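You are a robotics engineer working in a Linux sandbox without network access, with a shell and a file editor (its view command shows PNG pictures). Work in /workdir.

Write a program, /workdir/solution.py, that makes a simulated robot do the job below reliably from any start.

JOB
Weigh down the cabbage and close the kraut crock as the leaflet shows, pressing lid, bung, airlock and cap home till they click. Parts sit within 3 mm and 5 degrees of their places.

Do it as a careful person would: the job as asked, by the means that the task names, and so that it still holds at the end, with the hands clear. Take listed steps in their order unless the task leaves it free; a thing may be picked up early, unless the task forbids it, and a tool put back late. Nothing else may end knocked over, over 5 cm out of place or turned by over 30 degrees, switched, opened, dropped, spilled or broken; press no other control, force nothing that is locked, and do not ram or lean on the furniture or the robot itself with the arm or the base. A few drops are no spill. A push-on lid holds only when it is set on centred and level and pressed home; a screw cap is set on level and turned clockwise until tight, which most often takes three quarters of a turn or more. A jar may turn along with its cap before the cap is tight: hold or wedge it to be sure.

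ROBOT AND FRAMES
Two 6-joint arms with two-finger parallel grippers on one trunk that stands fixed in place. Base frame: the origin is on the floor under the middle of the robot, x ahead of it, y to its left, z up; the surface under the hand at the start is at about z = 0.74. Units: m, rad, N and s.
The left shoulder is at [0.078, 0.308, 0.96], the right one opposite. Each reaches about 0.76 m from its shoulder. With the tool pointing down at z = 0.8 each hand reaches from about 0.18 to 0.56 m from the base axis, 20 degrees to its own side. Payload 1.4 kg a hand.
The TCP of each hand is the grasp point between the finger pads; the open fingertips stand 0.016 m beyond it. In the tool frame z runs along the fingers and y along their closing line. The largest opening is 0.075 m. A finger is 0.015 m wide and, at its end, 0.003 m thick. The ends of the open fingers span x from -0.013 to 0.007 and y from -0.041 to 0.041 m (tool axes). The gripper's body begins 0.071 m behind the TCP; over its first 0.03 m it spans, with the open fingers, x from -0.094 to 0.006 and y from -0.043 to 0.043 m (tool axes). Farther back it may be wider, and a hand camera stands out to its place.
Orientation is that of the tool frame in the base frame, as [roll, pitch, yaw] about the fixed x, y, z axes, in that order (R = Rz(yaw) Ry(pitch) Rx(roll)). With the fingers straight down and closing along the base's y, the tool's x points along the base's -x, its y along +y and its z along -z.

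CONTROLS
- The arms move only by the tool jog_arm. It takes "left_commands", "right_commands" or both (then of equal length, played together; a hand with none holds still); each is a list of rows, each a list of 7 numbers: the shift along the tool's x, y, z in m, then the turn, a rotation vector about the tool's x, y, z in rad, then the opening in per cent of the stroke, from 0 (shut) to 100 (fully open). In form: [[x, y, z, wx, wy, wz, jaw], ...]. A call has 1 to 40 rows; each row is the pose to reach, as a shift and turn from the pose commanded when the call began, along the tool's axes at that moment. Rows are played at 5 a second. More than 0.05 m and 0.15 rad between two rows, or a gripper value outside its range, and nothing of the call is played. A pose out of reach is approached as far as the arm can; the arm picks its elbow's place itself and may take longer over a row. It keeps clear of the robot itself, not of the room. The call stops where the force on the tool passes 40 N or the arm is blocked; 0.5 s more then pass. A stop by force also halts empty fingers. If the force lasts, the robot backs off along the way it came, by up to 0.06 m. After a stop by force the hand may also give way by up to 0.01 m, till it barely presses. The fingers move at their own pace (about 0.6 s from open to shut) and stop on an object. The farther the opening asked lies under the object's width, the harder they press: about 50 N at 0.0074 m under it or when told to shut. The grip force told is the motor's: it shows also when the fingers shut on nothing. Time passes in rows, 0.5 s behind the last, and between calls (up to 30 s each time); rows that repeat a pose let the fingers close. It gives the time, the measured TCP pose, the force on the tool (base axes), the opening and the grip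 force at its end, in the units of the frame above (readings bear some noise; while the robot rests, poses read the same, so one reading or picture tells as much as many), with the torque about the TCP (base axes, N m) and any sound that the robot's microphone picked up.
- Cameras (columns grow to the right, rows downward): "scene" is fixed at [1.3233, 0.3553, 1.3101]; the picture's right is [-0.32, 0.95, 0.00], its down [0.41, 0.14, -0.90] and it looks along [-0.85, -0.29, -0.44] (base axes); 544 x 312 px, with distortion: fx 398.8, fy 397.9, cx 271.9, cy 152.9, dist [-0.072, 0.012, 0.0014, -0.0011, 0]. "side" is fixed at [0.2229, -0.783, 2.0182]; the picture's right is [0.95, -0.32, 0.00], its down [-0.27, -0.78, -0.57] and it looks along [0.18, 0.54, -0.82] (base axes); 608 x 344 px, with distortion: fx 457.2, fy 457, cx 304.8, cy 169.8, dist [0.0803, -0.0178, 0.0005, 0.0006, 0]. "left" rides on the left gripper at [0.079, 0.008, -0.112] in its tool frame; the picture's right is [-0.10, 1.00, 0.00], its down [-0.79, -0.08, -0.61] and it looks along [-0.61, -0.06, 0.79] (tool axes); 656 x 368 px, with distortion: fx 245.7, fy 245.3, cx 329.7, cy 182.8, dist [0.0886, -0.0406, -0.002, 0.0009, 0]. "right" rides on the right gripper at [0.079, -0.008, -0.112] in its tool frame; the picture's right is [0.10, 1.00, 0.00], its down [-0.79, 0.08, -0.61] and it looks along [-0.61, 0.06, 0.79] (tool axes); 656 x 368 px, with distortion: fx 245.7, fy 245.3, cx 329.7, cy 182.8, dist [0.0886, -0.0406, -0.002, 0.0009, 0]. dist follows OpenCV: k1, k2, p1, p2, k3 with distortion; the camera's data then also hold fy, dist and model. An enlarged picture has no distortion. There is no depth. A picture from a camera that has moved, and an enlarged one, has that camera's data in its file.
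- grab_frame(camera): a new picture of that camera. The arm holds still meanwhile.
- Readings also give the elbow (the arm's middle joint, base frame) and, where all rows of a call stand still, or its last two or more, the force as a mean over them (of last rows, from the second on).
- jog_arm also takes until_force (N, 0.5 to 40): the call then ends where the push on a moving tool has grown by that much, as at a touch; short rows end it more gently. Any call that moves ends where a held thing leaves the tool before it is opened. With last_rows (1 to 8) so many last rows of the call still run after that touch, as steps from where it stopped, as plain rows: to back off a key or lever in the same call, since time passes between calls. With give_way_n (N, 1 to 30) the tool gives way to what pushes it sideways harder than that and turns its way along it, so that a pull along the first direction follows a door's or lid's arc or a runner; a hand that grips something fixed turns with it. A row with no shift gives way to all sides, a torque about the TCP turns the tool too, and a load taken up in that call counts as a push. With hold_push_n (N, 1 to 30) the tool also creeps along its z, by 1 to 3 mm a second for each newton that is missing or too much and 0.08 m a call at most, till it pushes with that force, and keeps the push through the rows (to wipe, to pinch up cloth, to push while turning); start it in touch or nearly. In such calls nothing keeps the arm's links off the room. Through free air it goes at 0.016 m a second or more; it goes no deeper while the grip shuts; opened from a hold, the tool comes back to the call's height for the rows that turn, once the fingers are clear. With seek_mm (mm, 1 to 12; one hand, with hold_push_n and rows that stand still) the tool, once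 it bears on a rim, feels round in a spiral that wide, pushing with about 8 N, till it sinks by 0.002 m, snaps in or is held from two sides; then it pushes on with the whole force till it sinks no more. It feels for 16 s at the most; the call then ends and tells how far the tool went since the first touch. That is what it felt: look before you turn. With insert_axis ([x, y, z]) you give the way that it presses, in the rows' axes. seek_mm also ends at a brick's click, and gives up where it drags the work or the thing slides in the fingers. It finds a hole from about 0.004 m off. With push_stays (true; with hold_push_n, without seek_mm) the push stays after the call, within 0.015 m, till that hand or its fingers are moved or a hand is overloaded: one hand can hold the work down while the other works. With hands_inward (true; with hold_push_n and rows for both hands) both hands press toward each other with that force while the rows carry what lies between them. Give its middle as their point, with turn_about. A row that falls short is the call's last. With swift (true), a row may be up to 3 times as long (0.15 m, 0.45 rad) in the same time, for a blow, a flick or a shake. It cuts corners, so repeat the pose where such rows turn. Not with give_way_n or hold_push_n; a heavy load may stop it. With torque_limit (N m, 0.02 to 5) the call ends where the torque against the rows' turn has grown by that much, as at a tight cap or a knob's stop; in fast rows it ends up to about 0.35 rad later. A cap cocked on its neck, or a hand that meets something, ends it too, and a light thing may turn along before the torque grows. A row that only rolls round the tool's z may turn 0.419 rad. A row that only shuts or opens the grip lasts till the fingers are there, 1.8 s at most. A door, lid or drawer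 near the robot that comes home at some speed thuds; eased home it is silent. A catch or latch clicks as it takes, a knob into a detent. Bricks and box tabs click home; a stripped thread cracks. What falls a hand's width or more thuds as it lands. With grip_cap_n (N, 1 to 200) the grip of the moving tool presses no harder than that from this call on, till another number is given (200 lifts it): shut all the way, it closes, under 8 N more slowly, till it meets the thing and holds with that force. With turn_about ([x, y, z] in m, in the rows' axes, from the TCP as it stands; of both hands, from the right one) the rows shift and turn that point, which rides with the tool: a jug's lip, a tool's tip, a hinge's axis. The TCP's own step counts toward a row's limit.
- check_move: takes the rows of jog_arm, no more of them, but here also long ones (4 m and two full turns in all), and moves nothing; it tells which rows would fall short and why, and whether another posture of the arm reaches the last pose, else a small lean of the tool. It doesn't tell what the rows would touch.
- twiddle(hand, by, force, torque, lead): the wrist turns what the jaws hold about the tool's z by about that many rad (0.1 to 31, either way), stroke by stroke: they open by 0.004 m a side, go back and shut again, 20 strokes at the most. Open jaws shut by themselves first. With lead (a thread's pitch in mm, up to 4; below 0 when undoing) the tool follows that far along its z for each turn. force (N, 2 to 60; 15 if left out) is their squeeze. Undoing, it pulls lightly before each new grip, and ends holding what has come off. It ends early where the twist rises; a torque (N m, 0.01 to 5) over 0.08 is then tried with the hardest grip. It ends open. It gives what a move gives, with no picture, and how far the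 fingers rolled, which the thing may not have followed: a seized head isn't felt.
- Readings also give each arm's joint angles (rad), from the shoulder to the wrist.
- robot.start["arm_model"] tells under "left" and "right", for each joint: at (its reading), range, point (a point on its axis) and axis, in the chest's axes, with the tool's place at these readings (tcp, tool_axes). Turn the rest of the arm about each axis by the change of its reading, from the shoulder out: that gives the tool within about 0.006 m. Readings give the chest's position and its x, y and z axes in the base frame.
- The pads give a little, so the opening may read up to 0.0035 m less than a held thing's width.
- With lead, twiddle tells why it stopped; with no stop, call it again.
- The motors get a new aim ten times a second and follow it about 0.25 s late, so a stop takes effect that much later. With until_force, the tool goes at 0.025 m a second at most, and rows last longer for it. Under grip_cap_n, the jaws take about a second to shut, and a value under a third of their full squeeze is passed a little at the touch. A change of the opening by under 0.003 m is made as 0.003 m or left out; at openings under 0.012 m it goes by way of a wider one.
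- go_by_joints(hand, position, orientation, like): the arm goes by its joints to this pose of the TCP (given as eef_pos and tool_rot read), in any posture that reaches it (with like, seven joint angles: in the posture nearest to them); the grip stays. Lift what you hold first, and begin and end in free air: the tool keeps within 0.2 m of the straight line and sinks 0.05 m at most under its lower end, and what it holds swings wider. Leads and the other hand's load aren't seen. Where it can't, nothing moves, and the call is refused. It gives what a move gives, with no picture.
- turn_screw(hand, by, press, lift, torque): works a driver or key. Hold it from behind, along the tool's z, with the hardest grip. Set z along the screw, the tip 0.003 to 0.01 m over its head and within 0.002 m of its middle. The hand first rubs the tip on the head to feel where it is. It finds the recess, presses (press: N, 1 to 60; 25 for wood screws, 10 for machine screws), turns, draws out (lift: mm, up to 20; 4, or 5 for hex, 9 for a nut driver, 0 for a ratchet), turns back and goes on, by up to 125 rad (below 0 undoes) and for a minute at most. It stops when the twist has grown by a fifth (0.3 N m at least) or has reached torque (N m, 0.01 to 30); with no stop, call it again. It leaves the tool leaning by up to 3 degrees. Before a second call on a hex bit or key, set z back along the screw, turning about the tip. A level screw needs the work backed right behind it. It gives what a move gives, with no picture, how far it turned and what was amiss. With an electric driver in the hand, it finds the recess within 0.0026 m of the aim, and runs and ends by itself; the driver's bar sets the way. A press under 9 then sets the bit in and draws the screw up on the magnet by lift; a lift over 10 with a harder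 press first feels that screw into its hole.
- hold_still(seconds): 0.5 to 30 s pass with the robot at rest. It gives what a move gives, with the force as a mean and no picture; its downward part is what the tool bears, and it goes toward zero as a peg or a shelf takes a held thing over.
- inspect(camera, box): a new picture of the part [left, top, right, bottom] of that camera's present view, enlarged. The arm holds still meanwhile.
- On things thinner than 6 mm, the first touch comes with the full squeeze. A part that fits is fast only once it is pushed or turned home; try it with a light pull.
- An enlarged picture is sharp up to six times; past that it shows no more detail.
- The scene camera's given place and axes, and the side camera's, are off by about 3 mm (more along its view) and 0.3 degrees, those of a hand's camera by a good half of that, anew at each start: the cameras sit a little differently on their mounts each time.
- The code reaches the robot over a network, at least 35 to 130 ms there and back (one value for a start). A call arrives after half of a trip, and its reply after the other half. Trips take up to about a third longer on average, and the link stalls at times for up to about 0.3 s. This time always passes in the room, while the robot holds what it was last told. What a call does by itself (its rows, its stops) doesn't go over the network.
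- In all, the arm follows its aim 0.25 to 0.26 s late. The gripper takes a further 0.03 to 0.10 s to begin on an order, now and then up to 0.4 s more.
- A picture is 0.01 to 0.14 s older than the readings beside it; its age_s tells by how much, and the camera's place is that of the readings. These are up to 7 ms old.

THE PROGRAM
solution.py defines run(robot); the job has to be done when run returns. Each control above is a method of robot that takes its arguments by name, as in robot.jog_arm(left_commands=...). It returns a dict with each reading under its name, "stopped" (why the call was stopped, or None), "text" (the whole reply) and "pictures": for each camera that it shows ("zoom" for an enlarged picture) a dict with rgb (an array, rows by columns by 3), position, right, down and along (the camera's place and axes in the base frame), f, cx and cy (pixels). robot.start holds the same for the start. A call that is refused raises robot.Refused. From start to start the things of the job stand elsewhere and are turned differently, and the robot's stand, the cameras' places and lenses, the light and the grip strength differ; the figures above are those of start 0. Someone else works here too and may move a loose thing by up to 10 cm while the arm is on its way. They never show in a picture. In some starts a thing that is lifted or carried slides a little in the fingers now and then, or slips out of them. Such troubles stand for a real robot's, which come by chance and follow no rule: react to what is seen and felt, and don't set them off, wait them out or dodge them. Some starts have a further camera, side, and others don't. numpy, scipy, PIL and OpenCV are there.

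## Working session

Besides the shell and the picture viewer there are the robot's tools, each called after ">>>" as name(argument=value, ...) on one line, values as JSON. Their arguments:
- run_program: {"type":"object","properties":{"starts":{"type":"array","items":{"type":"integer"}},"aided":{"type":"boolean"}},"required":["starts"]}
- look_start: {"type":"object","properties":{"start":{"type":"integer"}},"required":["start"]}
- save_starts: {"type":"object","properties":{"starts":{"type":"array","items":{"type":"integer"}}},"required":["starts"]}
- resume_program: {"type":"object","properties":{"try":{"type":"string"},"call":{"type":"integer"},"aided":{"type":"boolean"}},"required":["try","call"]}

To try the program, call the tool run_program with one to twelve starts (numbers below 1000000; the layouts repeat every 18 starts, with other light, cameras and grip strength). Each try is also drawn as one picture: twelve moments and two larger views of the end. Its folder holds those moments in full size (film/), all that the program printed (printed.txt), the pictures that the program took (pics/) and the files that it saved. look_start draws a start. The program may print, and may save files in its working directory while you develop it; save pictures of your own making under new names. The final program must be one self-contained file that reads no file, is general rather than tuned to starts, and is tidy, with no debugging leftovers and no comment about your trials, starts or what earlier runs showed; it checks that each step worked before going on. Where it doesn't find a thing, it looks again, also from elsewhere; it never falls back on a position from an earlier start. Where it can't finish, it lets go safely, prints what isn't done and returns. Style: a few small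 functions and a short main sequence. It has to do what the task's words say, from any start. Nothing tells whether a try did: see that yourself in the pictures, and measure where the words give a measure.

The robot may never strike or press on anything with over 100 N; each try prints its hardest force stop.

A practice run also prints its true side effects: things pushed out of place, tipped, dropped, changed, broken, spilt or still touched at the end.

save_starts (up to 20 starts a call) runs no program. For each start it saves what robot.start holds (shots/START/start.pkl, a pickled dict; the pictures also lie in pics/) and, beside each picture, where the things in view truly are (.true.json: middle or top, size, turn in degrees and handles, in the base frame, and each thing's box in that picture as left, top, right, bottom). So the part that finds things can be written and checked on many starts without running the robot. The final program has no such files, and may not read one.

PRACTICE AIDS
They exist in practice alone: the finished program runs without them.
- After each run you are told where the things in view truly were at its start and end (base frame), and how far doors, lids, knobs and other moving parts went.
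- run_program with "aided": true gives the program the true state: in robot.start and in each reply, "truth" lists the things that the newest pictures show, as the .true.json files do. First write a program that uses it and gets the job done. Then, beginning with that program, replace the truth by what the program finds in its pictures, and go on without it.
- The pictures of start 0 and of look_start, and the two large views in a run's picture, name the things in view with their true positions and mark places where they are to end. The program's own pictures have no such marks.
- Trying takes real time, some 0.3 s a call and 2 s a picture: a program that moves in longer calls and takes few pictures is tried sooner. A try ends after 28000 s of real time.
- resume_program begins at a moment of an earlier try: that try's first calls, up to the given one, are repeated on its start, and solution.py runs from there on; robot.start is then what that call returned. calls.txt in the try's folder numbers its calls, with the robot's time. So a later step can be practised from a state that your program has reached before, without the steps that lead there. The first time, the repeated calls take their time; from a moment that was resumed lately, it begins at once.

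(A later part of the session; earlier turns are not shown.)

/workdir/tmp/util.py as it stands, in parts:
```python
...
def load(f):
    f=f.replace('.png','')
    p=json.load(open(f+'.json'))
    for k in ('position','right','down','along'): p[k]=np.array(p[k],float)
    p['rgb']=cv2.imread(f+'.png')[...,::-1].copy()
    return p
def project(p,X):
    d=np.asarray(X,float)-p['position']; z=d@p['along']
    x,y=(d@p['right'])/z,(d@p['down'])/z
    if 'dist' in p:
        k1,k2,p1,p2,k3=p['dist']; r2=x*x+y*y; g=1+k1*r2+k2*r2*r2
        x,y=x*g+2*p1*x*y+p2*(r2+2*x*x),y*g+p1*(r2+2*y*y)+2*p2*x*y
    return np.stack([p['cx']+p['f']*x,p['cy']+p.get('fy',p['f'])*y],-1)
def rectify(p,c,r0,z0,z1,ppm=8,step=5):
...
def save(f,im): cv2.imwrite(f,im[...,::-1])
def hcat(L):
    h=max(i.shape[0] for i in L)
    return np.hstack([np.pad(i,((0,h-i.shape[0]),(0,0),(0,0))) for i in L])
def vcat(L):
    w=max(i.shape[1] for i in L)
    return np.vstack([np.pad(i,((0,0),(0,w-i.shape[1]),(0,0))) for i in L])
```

View /workdir/tmp/m.png

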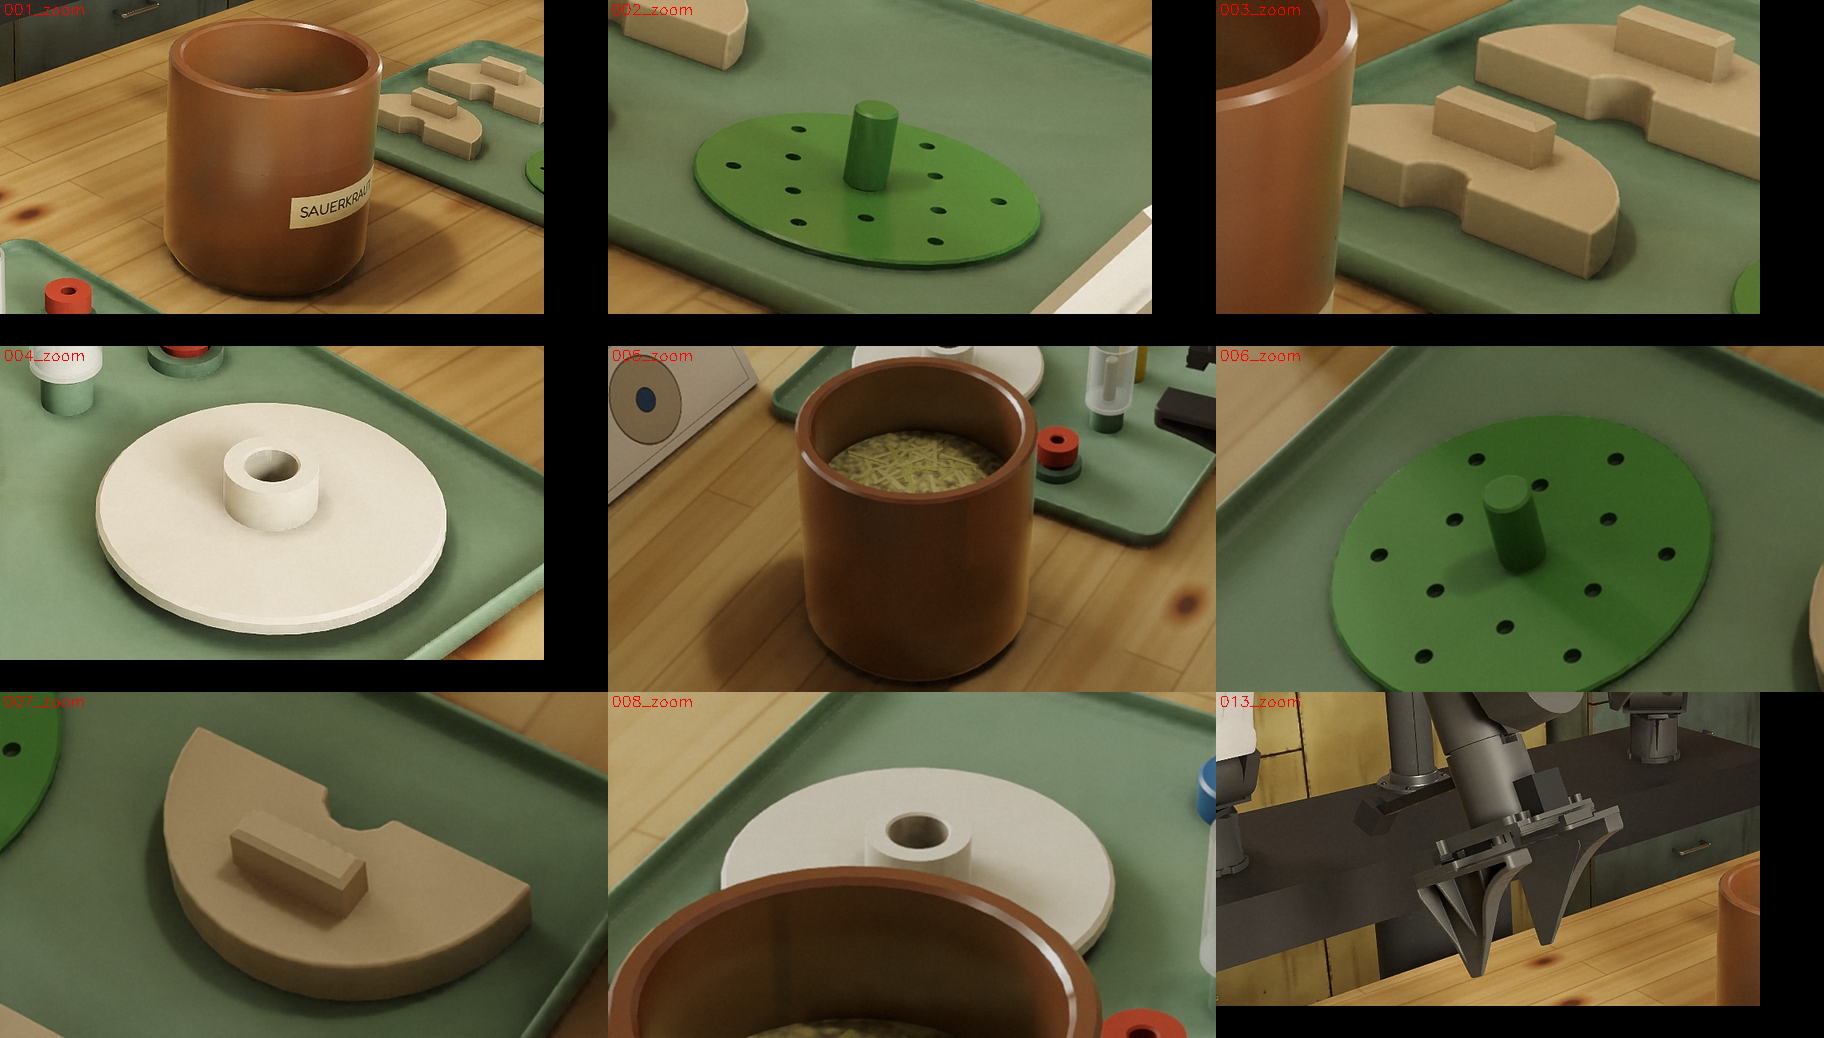

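View /workdir/tmp/m2.png

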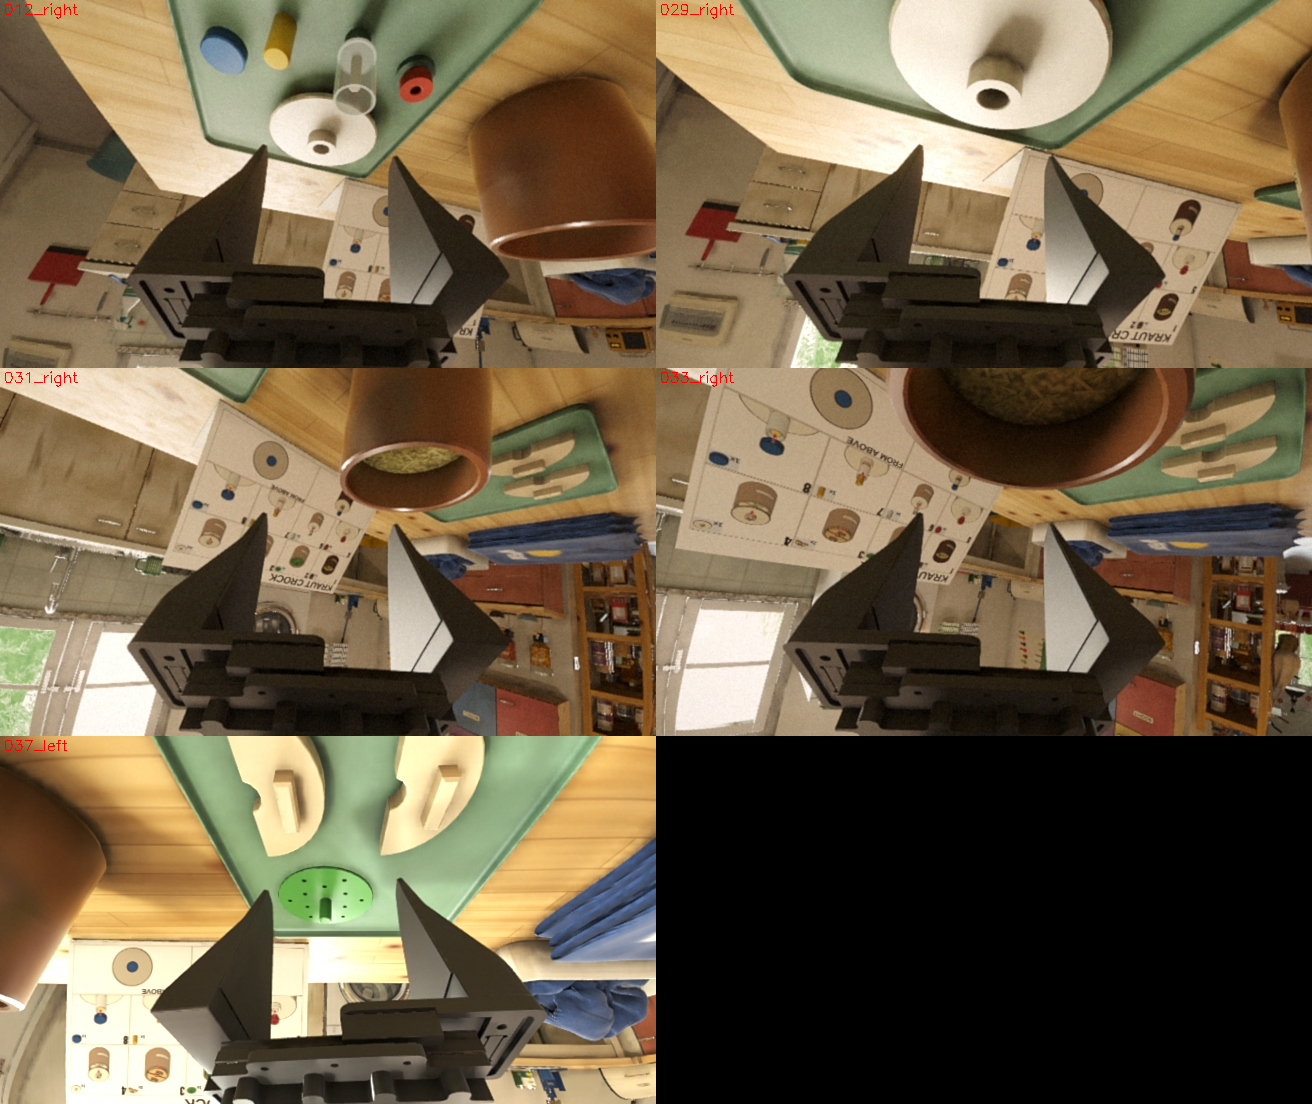

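```bash
cd /workdir; cat >> tmp/util.py <<'E'
def plan(p,c,z,r0,ppm=4,step=10):
    rr=np.arange(-r0*ppm,r0*ppm)/ppm
    X=np.array([c[0],c[1],z])+rr[None,:,None]*np.array([1e-3,0,0])-rr[:,None,None]*np.array([0,1e-3,0])
    uv=project(p,X).astype(np.float32)
    im=cv2.remap(p['rgb'],uv[...,0],uv[...,1],cv2.INTER_CUBIC); ov=im.copy()
    for r in range(-r0//step*step,r0,step):
        x=int((r+r0)*ppm); cv2.line(ov,(x,0),(x,im.shape[0]),(255,255,255),1); cv2.putText(im,str(r),(x,12),0,0.35,(0,0,255),1)
        y=int((r0-r)*ppm); cv2.line(ov,(0,y),(im.shape[1],y),(255,255,255),1); cv2.putText(im,str(r),(0,y),0,0.35,(0,0,255),1)
    return cv2.addWeighted(im,0.8,ov,0.2,0)
E
python3 -c "
import sys; sys.path.insert(0,'tmp')
from util import *
d='runs/005_start2/pics/'
a=rectify(load(d+'001_zoom'),(0.556,0.025),85,-40,200,2.6,10) if 0 else rectify(load(d+'001_zoom'),(0.556,0.025),85,-40,200,3,10)
b=plan(load(d+'005_zoom'),(0.556,0.025),0.9,90,4)
c=rectify(load('runs/003_start1/pics/005_zoom'),(0.67,-0.275),85,-15,55,5)
e=rectify(load(d+'002_zoom'),(0.675,0.315),70,-15,50,5)
f=plan(load(d+'007_zoom'),(0.52,0.291),0.762,70,5)
g=plan(load(d+'007_zoom'),(0.52,0.291),0.778,40,7,5)
save('tmp/m.png',vcat([hcat([a,b]),hcat([c,e])]))
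save('tmp/m2.png',hcat([f,g]))
"
```

```text
(no output)
```

View /workdir/tmp/m.png

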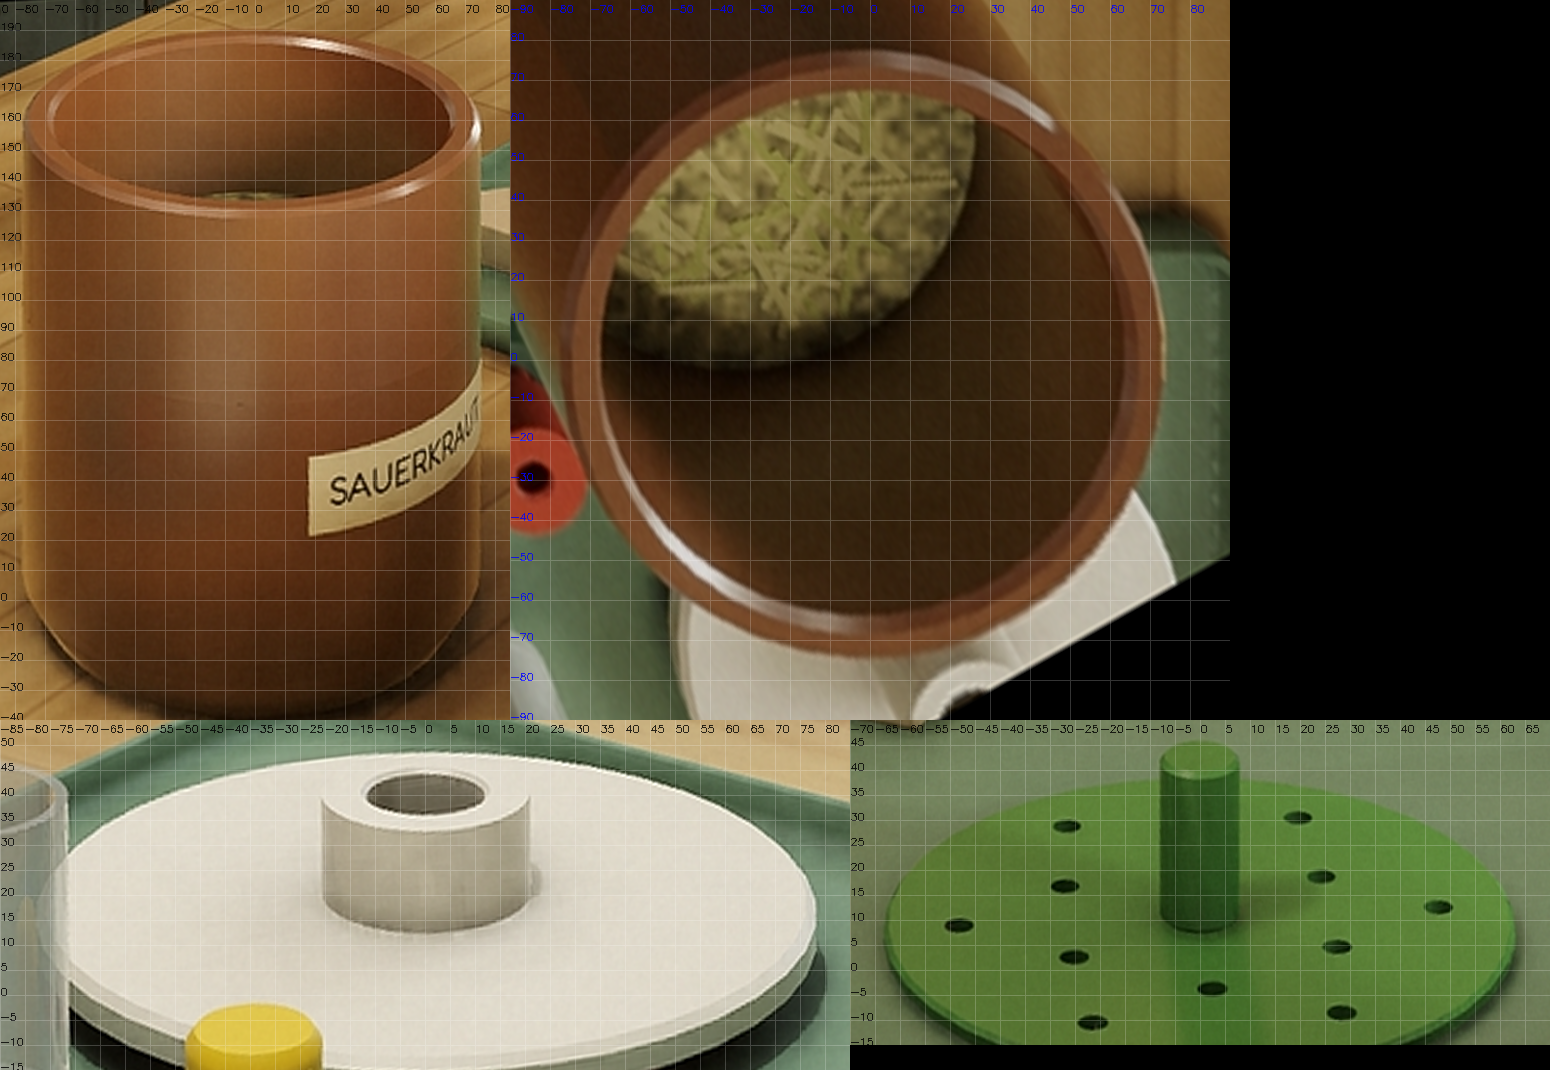

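View /workdir/tmp/m2.png

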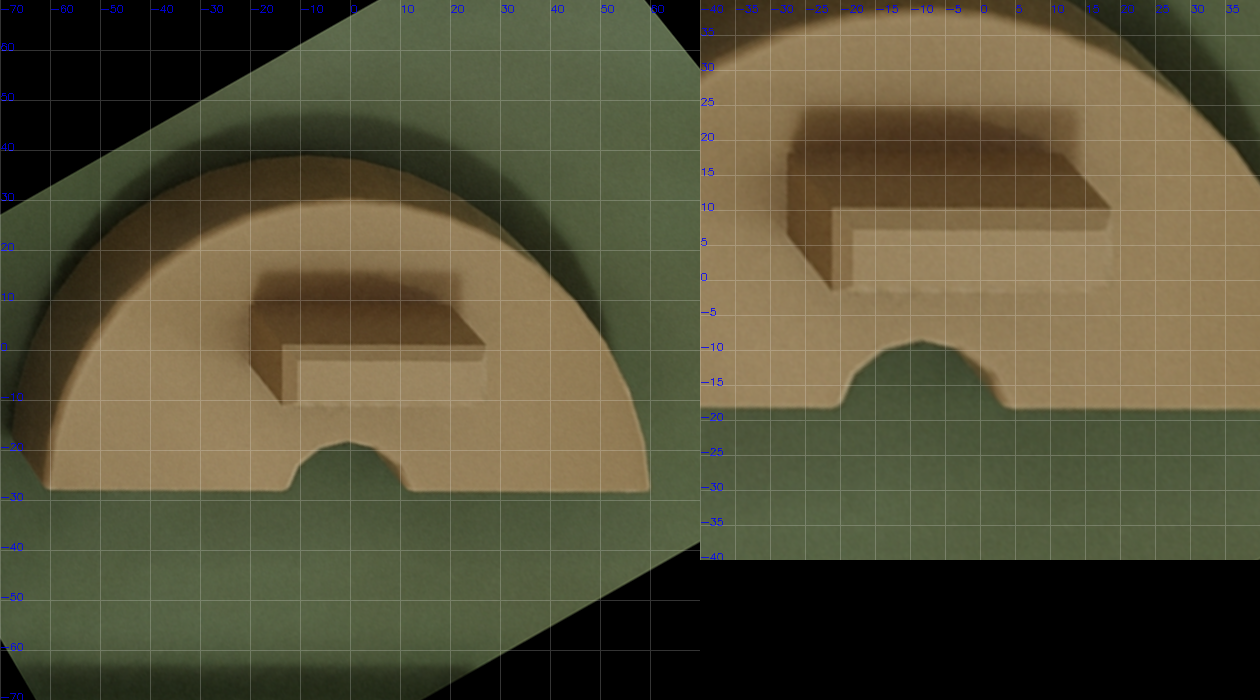

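```bash
mkdir -p /workdir/dev; cd /workdir; cat > dev/geo.py <<'E'
import numpy as np
import cv2
from scipy.spatial.transform import Rotation
from scipy.ndimage import gaussian_filter1d

MM, DEG = 1e-3, np.pi / 180
UP = np.array([0.0, 0.0, 1.0])


def pose(position=(0, 0, 0), turn=(0, 0, 0)):
    """Make a 4x4 pose from a position and a rotation vector or matrix."""
    T = np.eye(4)
    T[:3, :3] = turn if np.ndim(turn) == 2 else Rotation.from_rotvec(turn).as_matrix()
    T[:3, 3] = position
    return T


def carry(T, points):
    return np.asarray(points) @ T[:3, :3].T + T[:3, 3]


def turn_of(R):
    return Rotation.from_matrix(R[:3, :3]).as_rotvec()


def unit(v):
    return v / (np.linalg.norm(v, axis=-1, keepdims=True) + 1e-12)


inv = np.linalg.inv


class Shape:
    """A solid as triangles, and as edges with the normals of the two faces that meet there."""

    def __init__(self, triangles, edges):
        self.triangles, self.edges = triangles, edges

    def __add__(self, other):
        return Shape(np.vstack([self.triangles, other.triangles]), np.vstack([self.edges, other.edges]))

    def at(self, T):
        return Shape(carry(T, self.triangles), np.hstack([carry(T, self.edges[:, :2]), self.edges[:, 2:] @ T[:3, :3].T]))


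def loft(rings, clear=False):
    """Skin closed, anticlockwise rings of points (mm), from the underside round to the top."""
    a = np.array(rings, float) * MM
    b = np.roll(a, -1, 1)
    normal = unit(np.cross(b[1:] - a[:-1], a[1:] - b[:-1]))
    triangles = np.vstack([np.stack([a[:-1], b[:-1], b[1:]], 2), np.stack([a[:-1], b[1:], a[1:]], 2)])
    edges = np.vstack([np.stack([a[1:-1], b[1:-1], normal[:-1], normal[1:]], 2),
                       np.stack([a[:-1], a[1:], np.roll(normal, 1, 1), normal], 2)])
    return Shape(triangles.reshape(-1, 3, 3)[:0 if clear else None], edges.reshape(-1, 4, 3))


def lathe(*profile, clear=False):
    """A body of revolution from (radius, height) pairs in mm."""
    angle = np.arange(60) * 6 * DEG
    return loft([np.c_[r * np.cos(angle), r * np.sin(angle), 0 * angle + z] for r, z in profile], clear)


def prism(*levels):
    """A body with flat ends from (outline, height) pairs in mm."""
    rings = [np.c_[outline, np.full(len(outline), z)] for outline, z in levels]
    return loft([rings[0] * 0 + rings[0].mean(0), *rings, rings[-1] * 0 + rings[-1].mean(0)])


def rectangle(x0, x1, y0, y1):
    return [(x0, y0), (x1, y0), (x1, y1), (x0, y1)]


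def half_moon():
    rim, notch = np.linspace(1.9, 178.1, 31) * DEG, np.linspace(170.4, 9.6, 7) * DEG
    outline = np.vstack([61 * np.c_[np.cos(rim), np.sin(rim)], 12 * np.c_[np.cos(notch), np.sin(notch)]])
    ridge = rectangle(-20, 20, 27, 39)
    return prism((outline, 0), (outline, 18)) + prism((ridge, 18), (ridge, 32), (rectangle(-18, 18, 29, 37), 34))


SHAPES = dict(
    crock=lathe((0, 0), (68, 0), (76, 12), (76, 158), (74, 160), (68, 160), (66, 158), (66, 102), (0, 102)),
    plate=lathe((0, 0), (63, 0), (63, 3), (62, 4), (8, 4), (8, 35), (7, 36), (0, 36)),
    stone=half_moon(),
    lid=lathe((0, 0), (65, 0), (65, 10), (78, 10), (78, 14), (76, 16), (21, 16), (21, 36), (13.2, 36), (12.2, 35), (12.2, 0)),
    bung=lathe((0, 0), (12, 0), (12, 14), (16, 14), (16, 28), (6, 28), (5.2, 27.2), (5.2, 0)),
    cup=lathe((0, 0), (5, 0), (5, 22), (18, 22), (18, 78), (16, 78), (16, 25), (5, 25), clear=True)
    + lathe((0, 25), (5, 25), (5, 62), (0, 62)),
    bell=lathe((0, 0), (11.5, 0), (11.5, 45), (10, 47), (0, 47)),
    cap=lathe((0, 0), (21.5, 0), (21.5, 14.3), (20.3, 15.5), (0, 15.5)))


class View:
    """A picture without distortion, with its camera."""

    def __init__(self, picture):
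        self.rgb = picture['rgb']
        axes = np.c_[picture['right'], picture['down'], picture['along']]
        self.T = pose(picture['position'], Rotation.from_matrix(axes).as_matrix())
        self.f, self.centre = picture['f'], np.array([picture['cx'], picture['cy']]) - 0.5
        self.tone = np.log(cv2.GaussianBlur(self.rgb.astype(np.float32), (0, 0), 0.7) + 20)

    def project(self, points):
        local = carry(inv(self.T), points)
        depth = np.maximum(local[..., 2:], 1e-3)
        return self.centre + self.f * local[..., :2] / depth, depth[..., 0]

    def shows(self, pixels, margin=2):
        return np.all((pixels > margin) & (pixels < np.array(self.rgb.shape[1::-1]) - 1 - margin), -1)

    def sample(self, pixels):
        flat = pixels.reshape(len(pixels), -1, 2).astype(np.float32)
        tones = cv2.remap(self.tone, flat, None, cv2.INTER_LINEAR, borderMode=cv2.BORDER_REPLICATE)
        return tones.reshape(*pixels.shape[:-1], 3)


def hidden(points, eye, triangles):
    """Tell which points lie behind one of the triangles."""
    a, b, c = (triangles - eye).transpose(1, 0, 2)
    volume = np.sum(a * np.cross(c, b), 1)
    a, b, c, volume = (x[volume > 1e-13] for x in (a, b, c, volume))
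    rays = points - eye
    rays = (rays - 0.7 * MM * unit(rays)).astype(np.float32)
    u, v, w = (rays @ np.cross(q, p).T.astype(np.float32) for p, q in ((a, b), (b, c), (c, a)))
    return np.any((u >= 0) & (v >= 0) & (w >= 0) & (u + v + w > volume), 1)


def contour(shape, view, blockers=(), spacing=6):
    """Give points, directions and weights along the edges of the shape that the view shows."""
    eye = view.T[:3, 3]
    start, end, left, right = shape.edges.transpose(1, 0, 2)
    facing = [np.sum(n * (eye - start), 1) > 0 for n in (left, right)]
    outline, bend = facing[0] != facing[1], np.sum(left * right, 1)
    keep = outline | (bend < 0.85)
    start, step, weight = start[keep], (end - start)[keep], np.where(outline, 1.0, 0.5)[keep]
    length = np.linalg.norm(view.project(start + step)[0] - view.project(start)[0], axis=1)
    marks = np.r_[0, np.cumsum(np.minimum(length, 600))]
    where = np.interp(np.arange(0.5, marks[-1], spacing), marks, np.arange(len(marks)))
    i = where.astype(int)
    points = start[i] + (where - i)[:, None] * step[i]
    seen = view.shows(view.project(points)[0])
    seen[seen] = ~hidden(points[seen], eye, np.vstack([s.triangles for s in (shape, *blockers)]))
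    return points[seen], unit(step[i][seen]), weight[i][seen]


def edge_strength(view, points, directions, reach):
    """Give the normals in the picture, and how edge-like the picture is along each, pixel by pixel."""
    pixels = view.project(points)[0]
    tangent = unit(view.project(points + 1e-4 * directions)[0] - pixels)
    normal = tangent[:, ::-1] * [1, -1]
    across, along = np.arange(-reach - 1, reach + 2), np.array([-3, -1, 1, 3])
    tones = view.sample(pixels[:, None, None] + across[:, None, None] * normal[:, None, None]
                        + along[:, None] * tangent[:, None, None])
    slope = np.linalg.norm((tones[:, 2:] - tones[:, :-2]).mean(2), axis=-1)
    stray = np.linalg.norm(tones[:, 1:-1, 3] - tones[:, 1:-1, 0], axis=-1) / 3
    return pixels, normal, np.maximum(slope - stray, 0)


def edge_peaks(strength):
    """Give the offset and the clearness (0 to 1) of each local maximum of the strength."""
    before, here, after = strength[:, :-2], strength[:, 1:-1], strength[:, 2:]
    peak = (here > before) & (here >= after)
    offset = np.arange(here.shape[1]) - here.shape[1] // 2 + 0.5 * (after - before) / np.maximum(2 * here - before - after, 1e-6) * peak
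    return offset, peak * here ** 2 / (here ** 2 + 0.07 ** 2)


def refine(shape, T, views, spread, blockers=(), widths=(8, 5, 3, 2, 1.3, 1), pivot=None, prior=None):
    """Move the pose, within its spread (m and rad along the base axes), till the shape's edges lie on the pictures' edges."""
    prior, spread = T if prior is None else prior, np.asarray(spread)
    for width in widths:
        rows, offsets, clearness, weights = [], [], [], []
        pivot_ = T[:3, 3] if pivot is None else carry(T, pivot)
        for view in views:
            points, directions, weight = contour(shape.at(T), view, blockers)
            if len(points) == 0:
                continue
            pixels, normal, strength = edge_strength(view, points, directions, int(2.5 * width) + 3)
            offset, clear = edge_peaks(strength)
            slope = np.c_[view.f * normal, -np.sum(normal * (pixels - view.centre), 1)] / view.project(points)[1][:, None]
            slope = slope @ view.T[:3, :3].T
            rows.append(np.c_[slope, np.cross(points - pivot_, slope)])
            offsets.append(offset), clearness.append(clear), weights.append(weight)
        if not rows:
            return T, 0.0
        J, offset, clear, weight = np.vstack(rows), np.vstack(offsets), np.vstack(clearness), np.hstack(weights)
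        moved = np.r_[pivot_ - (prior[:3, 3] if pivot is None else carry(prior, pivot)), turn_of(T @ inv(prior))]
        step = np.zeros(6)
        for _ in range(8):
            vote = clear * np.exp(-0.5 * ((offset - (J @ step)[:, None]) / width) ** 2)
            total = vote.sum(1)
            w = weight * total / (total + 0.3) / (10 * width ** 2)
            target = (vote * offset).sum(1) / (total + 1e-9)
            step = np.linalg.solve(J.T @ (w[:, None] * J) + np.diag(spread ** -2.0), J.T @ (w * target) - moved / spread ** 2)
        T = pose(pivot_ + step[:3], step[3:]) @ pose(-pivot_) @ T
    return T, float(np.average(vote.max(1), weights=weight))
E
cat > dev/dbg.py <<'E'
import sys; sys.path.insert(0,'/workdir/tmp'); sys.path.insert(0,'/workdir/dev')
from util import *
import cv2, numpy as np
np.set_printoptions(precision=2,suppress=True,linewidth=200)
def undist(p):
    if 'dist' not in p: return p
    K=np.array([[p['f'],0,p['cx']-.5],[0,p['fy'],p['cy']-.5],[0,0,1]]); K2=K.copy(); K2[1,1]=p['f']
    q=dict(p); q['rgb']=cv2.undistort(p['rgb'],K,np.array(p['dist']),None,K2); q.pop('dist'); q.pop('fy'); return q
def overlay(G,view,shapes,blockers=(),scale=1,im=None,col=(255,0,255),spacing=6):
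    if im is None: im=cv2.resize(view.rgb,None,fx=scale,fy=scale,interpolation=cv2.INTER_CUBIC)
    for s in shapes:
        P,D,W=G.contour(s,view,blockers,spacing)[:3]
        for (u,v),w in zip(view.project(P)[0],W):
            x,y=int(round((u+.5)*scale-.5)),int(round((v+.5)*scale-.5))
            cv2.rectangle(im,(x,y),(x+(scale>1),y+(scale>1)),col if w>=1 else (0,255,255),-1)
    return im
E
cat > tmp/t1.py <<'E'
import sys; sys.path.insert(0,'/workdir/dev')
from dbg import *
import geo as G, time
from geo import *
d='runs/005_start2/pics/'
pos=dict(crock=(0.556,0.025,0.74),plate=(0.675,0.315,0.744),stone=(0.52,0.291-0.031,0.744),lid=(0.67,-0.225,0.744),bung=(0.54,-0.16,0.744),cup=(0.53,-0.23,0.744),bell=(0.54,-0.3,0.744),cap=(0.585,-0.355,0.744))
world=None
for k in pos:
    s=SHAPES[k].at(pose(pos[k])); world=s if world is None else world+s
world=world+SHAPES['stone'].at(pose((0.52,0.401-0.031,0.744)))
ims=[]
for f in ['012_right','029_right','031_right','033_right','037_left','000_right']:
    v=View(undist(load(d+f)))
    ims.append(overlay(G,v,[world],spacing=3))
save('tmp/m.png',vcat([hcat(ims[i:i+2]) for i in (0,2,4)]))
E
python3 tmp/t1.py
```

```text
(no output)
```

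View /workdir/tmp/m.png

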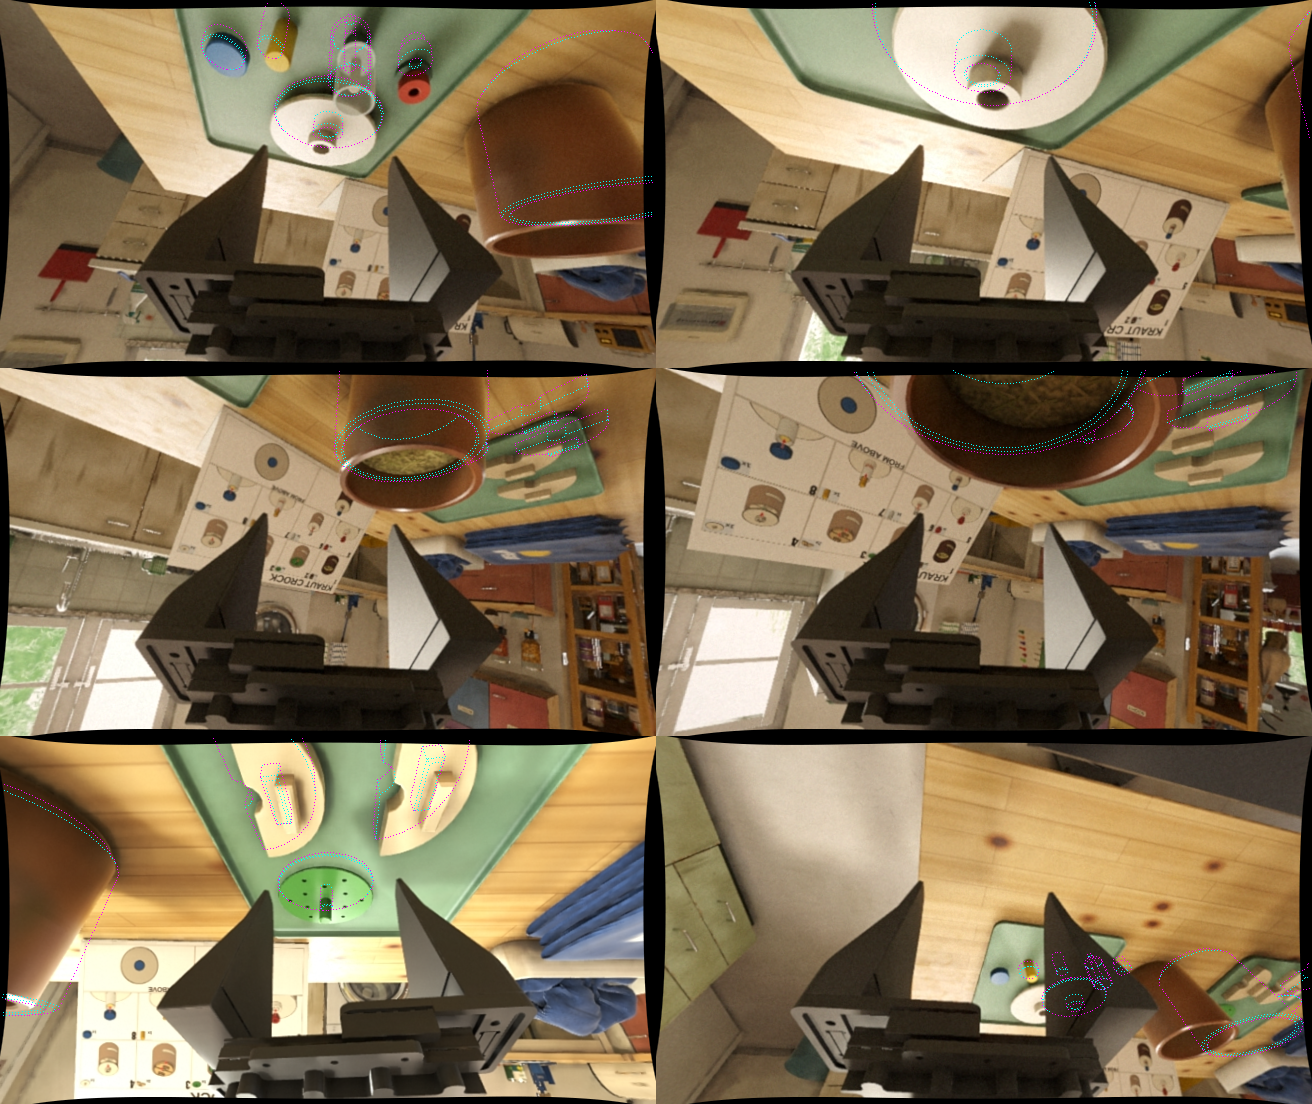

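```bash
cd /workdir; cat > tmp/t2.py <<'E'
exec(open('tmp/t1.py').read().split('ims=[]')[0])
ims=[]
for f in ['012_right','029_right','031_right','033_right','037_left','000_right']:
    p=load(d+f)
    v=View(undist(p)); eye=v.T[:3,3]
    t0=time.time()
    P,D,W=contour(world,v)
    res=[]
    for a in np.arange(-9,9.1,0.7):
        for b in np.arange(-9,9.1,0.7):
            T=pose(eye,v.T[:3,:3]@[a*DEG,b*DEG,0])@pose(-eye)
            Q=carry(T,P[::3]); ok=v.shows(v.project(Q)[0])
            s=edge_strength(v,Q[ok],D[::3][ok],3)[2].max(1)
            res.append((np.mean(s*s/(s*s+.01)*W[::3][ok]),T))
    res.sort(key=lambda r:-r[0])
    fits=[refine(world,T,[v],[.02]*3+[.1]*3,pivot=carry(inv(T),eye),widths=(12,8,8,5,5,3,2,1.3,1)) for s,T in res[:4]]
    T,q=max(fits,key=lambda r:r[1])
    E=inv(T)  # read -> true
    sy=1 if 'left' in f else -1
    tcp=eye+0.137*p['along']
    print(f,[round(x[1],2) for x in fits],'rot',turn_of(E)/DEG,'cam',(carry(E,eye)-eye)*1e3,'tcp',(carry(E,tcp)-tcp)*1e3,round(time.time()-t0,1))
    ims.append(overlay(G,v,[world.at(T)],spacing=3))
save('tmp/m.png',vcat([hcat(ims[i:i+2]) for i in (0,2,4)]))
E
python3 tmp/t2.py
```

```text
012_right [0.59, 0.58, 0.59, 0.59] rot [-3.3   4.04  6.12] cam [  6.87 -14.45   0.54] tcp [ 0.04 -4.78 -9.54] 1.3
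029_right [0.68, 0.67, 0.6, 0.58] rot [-4.05  4.63 -2.5 ] cam [ 2.75  4.49 -1.59] tcp [  0.67  -3.72 -13.42] 0.5
031_right [0.38, 0.37, 0.36, 0.37] rot [-6.    4.79 -3.25] cam [-19.02   2.44  11.61] tcp [-17.4   -6.9   -5.17] 0.8
033_right [0.34, 0.33, 0.36, 0.35] rot [-5.25  3.52 -8.61] cam [-6.55 -4.28 -1.89] tcp [  3.6  -22.73 -15.61] 1.2
037_left [0.61, 0.62, 0.61, 0.62] rot [-2.53  3.61  3.56] cam [ 3.13 -7.07  0.63] tcp [-0.74 -2.61 -6.65] 0.9
000_right [0.46, 0.45, 0.46, 0.45] rot [3.38 2.03 6.29] cam [ 2.71 -6.18  2.74] tcp [-2.8   9.13  0.75] 0.9
```

View /workdir/tmp/m.png

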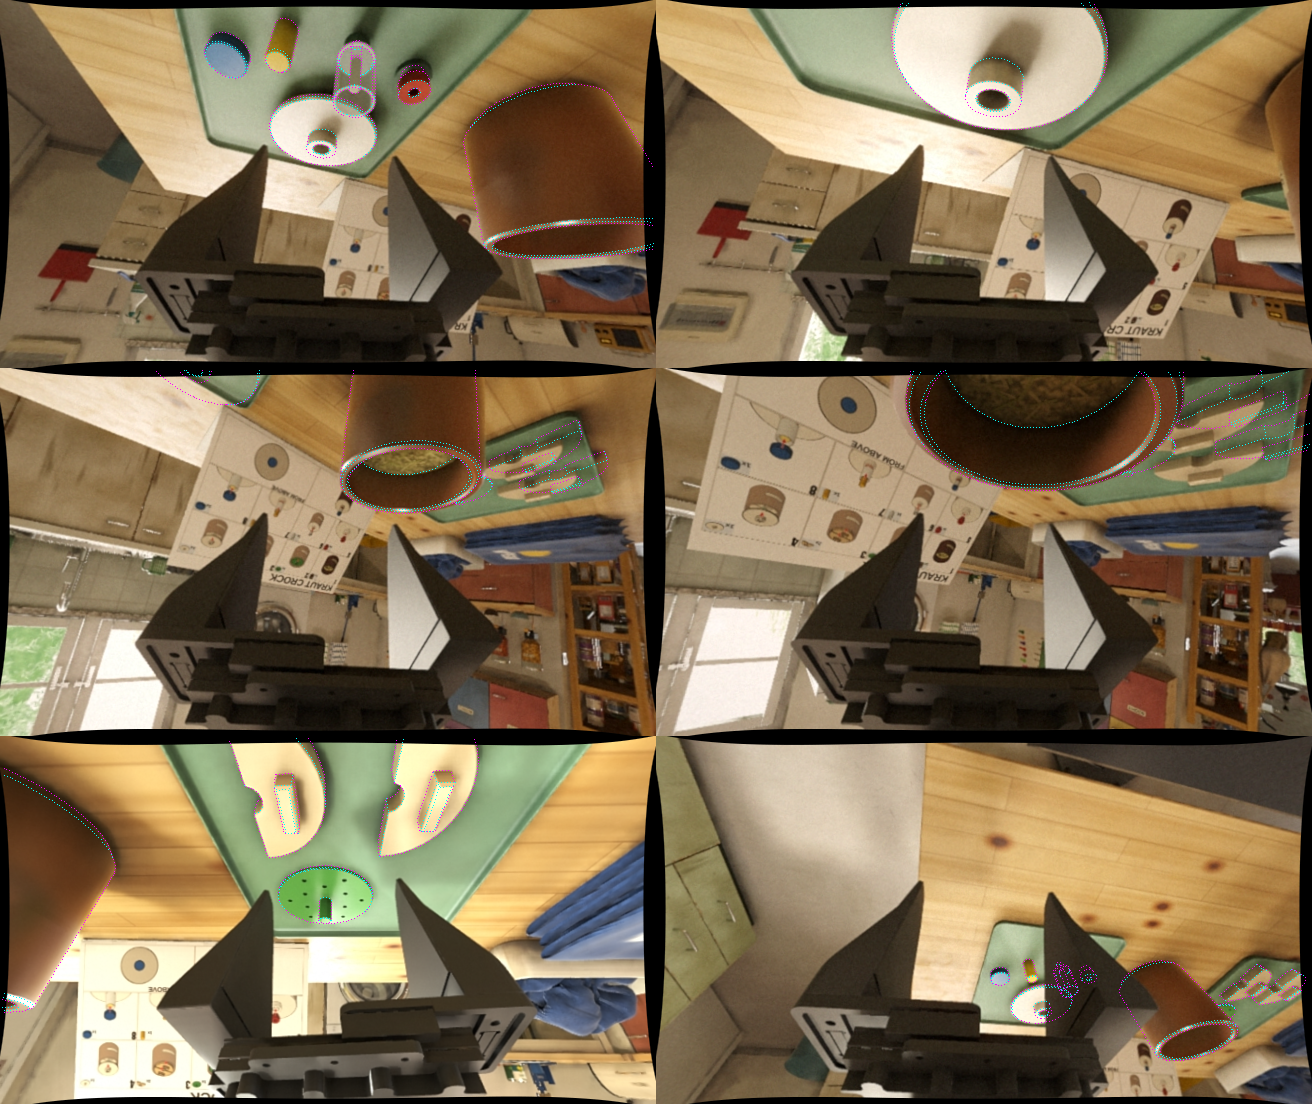

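```bash
cd /workdir; cat > solution.py <<'E'
import sys; sys.path.insert(0,'/workdir/dev')
from geo import *
import pickle
def aim(h,t,r=0): return Rotation.from_euler('ZYZ',[h*DEG,-t*DEG,r*DEG]).as_matrix()@np.diag([-1.,1,-1])
def rd(o,h): return pose(o[h+'_eef_pos'],Rotation.from_euler('xyz',o[h+'_tool_rot']).as_matrix())
def run(robot):
    cmd={h:rd(robot.start,h) for h in('left','right')}
    log=[]
    def move(h,T,jaw=100,step=0.03):
        D=inv(cmd[h])@T; rv=turn_of(D)
        n=int(max(np.linalg.norm(D[:3,3])/step,np.linalg.norm(rv)/0.12))+1
        rows=[[*(D[:3,3]*k/n),*(rv*k/n),jaw] for k in range(1,n+1)]
        o=robot.jog_arm(**{h+'_commands':rows+rows[-1:]}); cmd[h]=T
        g=robot.grab_frame(camera=h)
        log.append(dict(cmd=T,o={k:v for k,v in o.items() if k not in('pictures','truth')},pic=g['pictures'][h]))
    p=np.array([0.48,-0.25,0.9]); base=np.array([0,0,0,0,15,0.])
    seq=[base]
    for ax,d in [(0,.01),(0,.04),(1,.01),(1,.04),(2,.03),(3,3),(3,20),(4,3),(4,15),(5,3),(5,20)]:
        e=np.zeros(6); e[ax]=d
        seq+=[base+e,base,base-e,base]
    for s in seq: move('right',pose(p+s[:3],aim(*s[3:])))
    pickle.dump(dict(log=log,truth=robot.start['truth'],model=robot.start['arm_model']),open('log.pkl','wb'))
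E
```

```text
(no output)
```

>>> run_program(starts=[2], aided=true)

```text
start 2: the program ran to its end; ended at 58 s after 90 calls; force stops 0; side effects: none; picture: runs/006_start2/film.png
truly, at the start (base frame, m): kraut crock middle [0.556, 0.025, 0.82], turned 87.0 degrees; brine plate middle [0.675, 0.315, 0.762], turned -90.0 degrees; stone weight middle [0.52, 0.401, 0.761], turned 0.0 degrees; stone weight middle [0.52, 0.291, 0.761], turned 0.0 degrees; airlock bell middle [0.54, -0.3, 0.767], turned -90.0 degrees; crock lid middle [0.67, -0.225, 0.762], turned -90.0 degrees; bung middle [0.54, -0.16, 0.758], turned -90.0 degrees; airlock cup middle [0.53, -0.23, 0.783], turned -90.0 degrees; dust cap middle [0.585, -0.355, 0.752], turned -90.0 degrees
truly, at the end (base frame, m): kraut crock middle [0.556, 0.025, 0.82], turned 87.0 degrees; brine plate middle [0.675, 0.315, 0.762], turned -90.0 degrees; stone weight middle [0.52, 0.401, 0.761], turned 0.0 degrees; stone weight middle [0.52, 0.291, 0.761], turned 0.0 degrees; airlock bell middle [0.54, -0.3, 0.767], turned -90.0 degrees; crock lid middle [0.67, -0.225, 0.762], turned -90.0 degrees; bung middle [0.54, -0.16, 0.758], turned -90.0 degrees; airlock cup middle [0.53, -0.23, 0.783], turned -90.0 degrees; dust cap middle [0.585, -0.355, 0.752], turned -90.0 degrees; airlock parts tray middle [0.605, -0.255, 0.751], turned -90.0 degrees
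```

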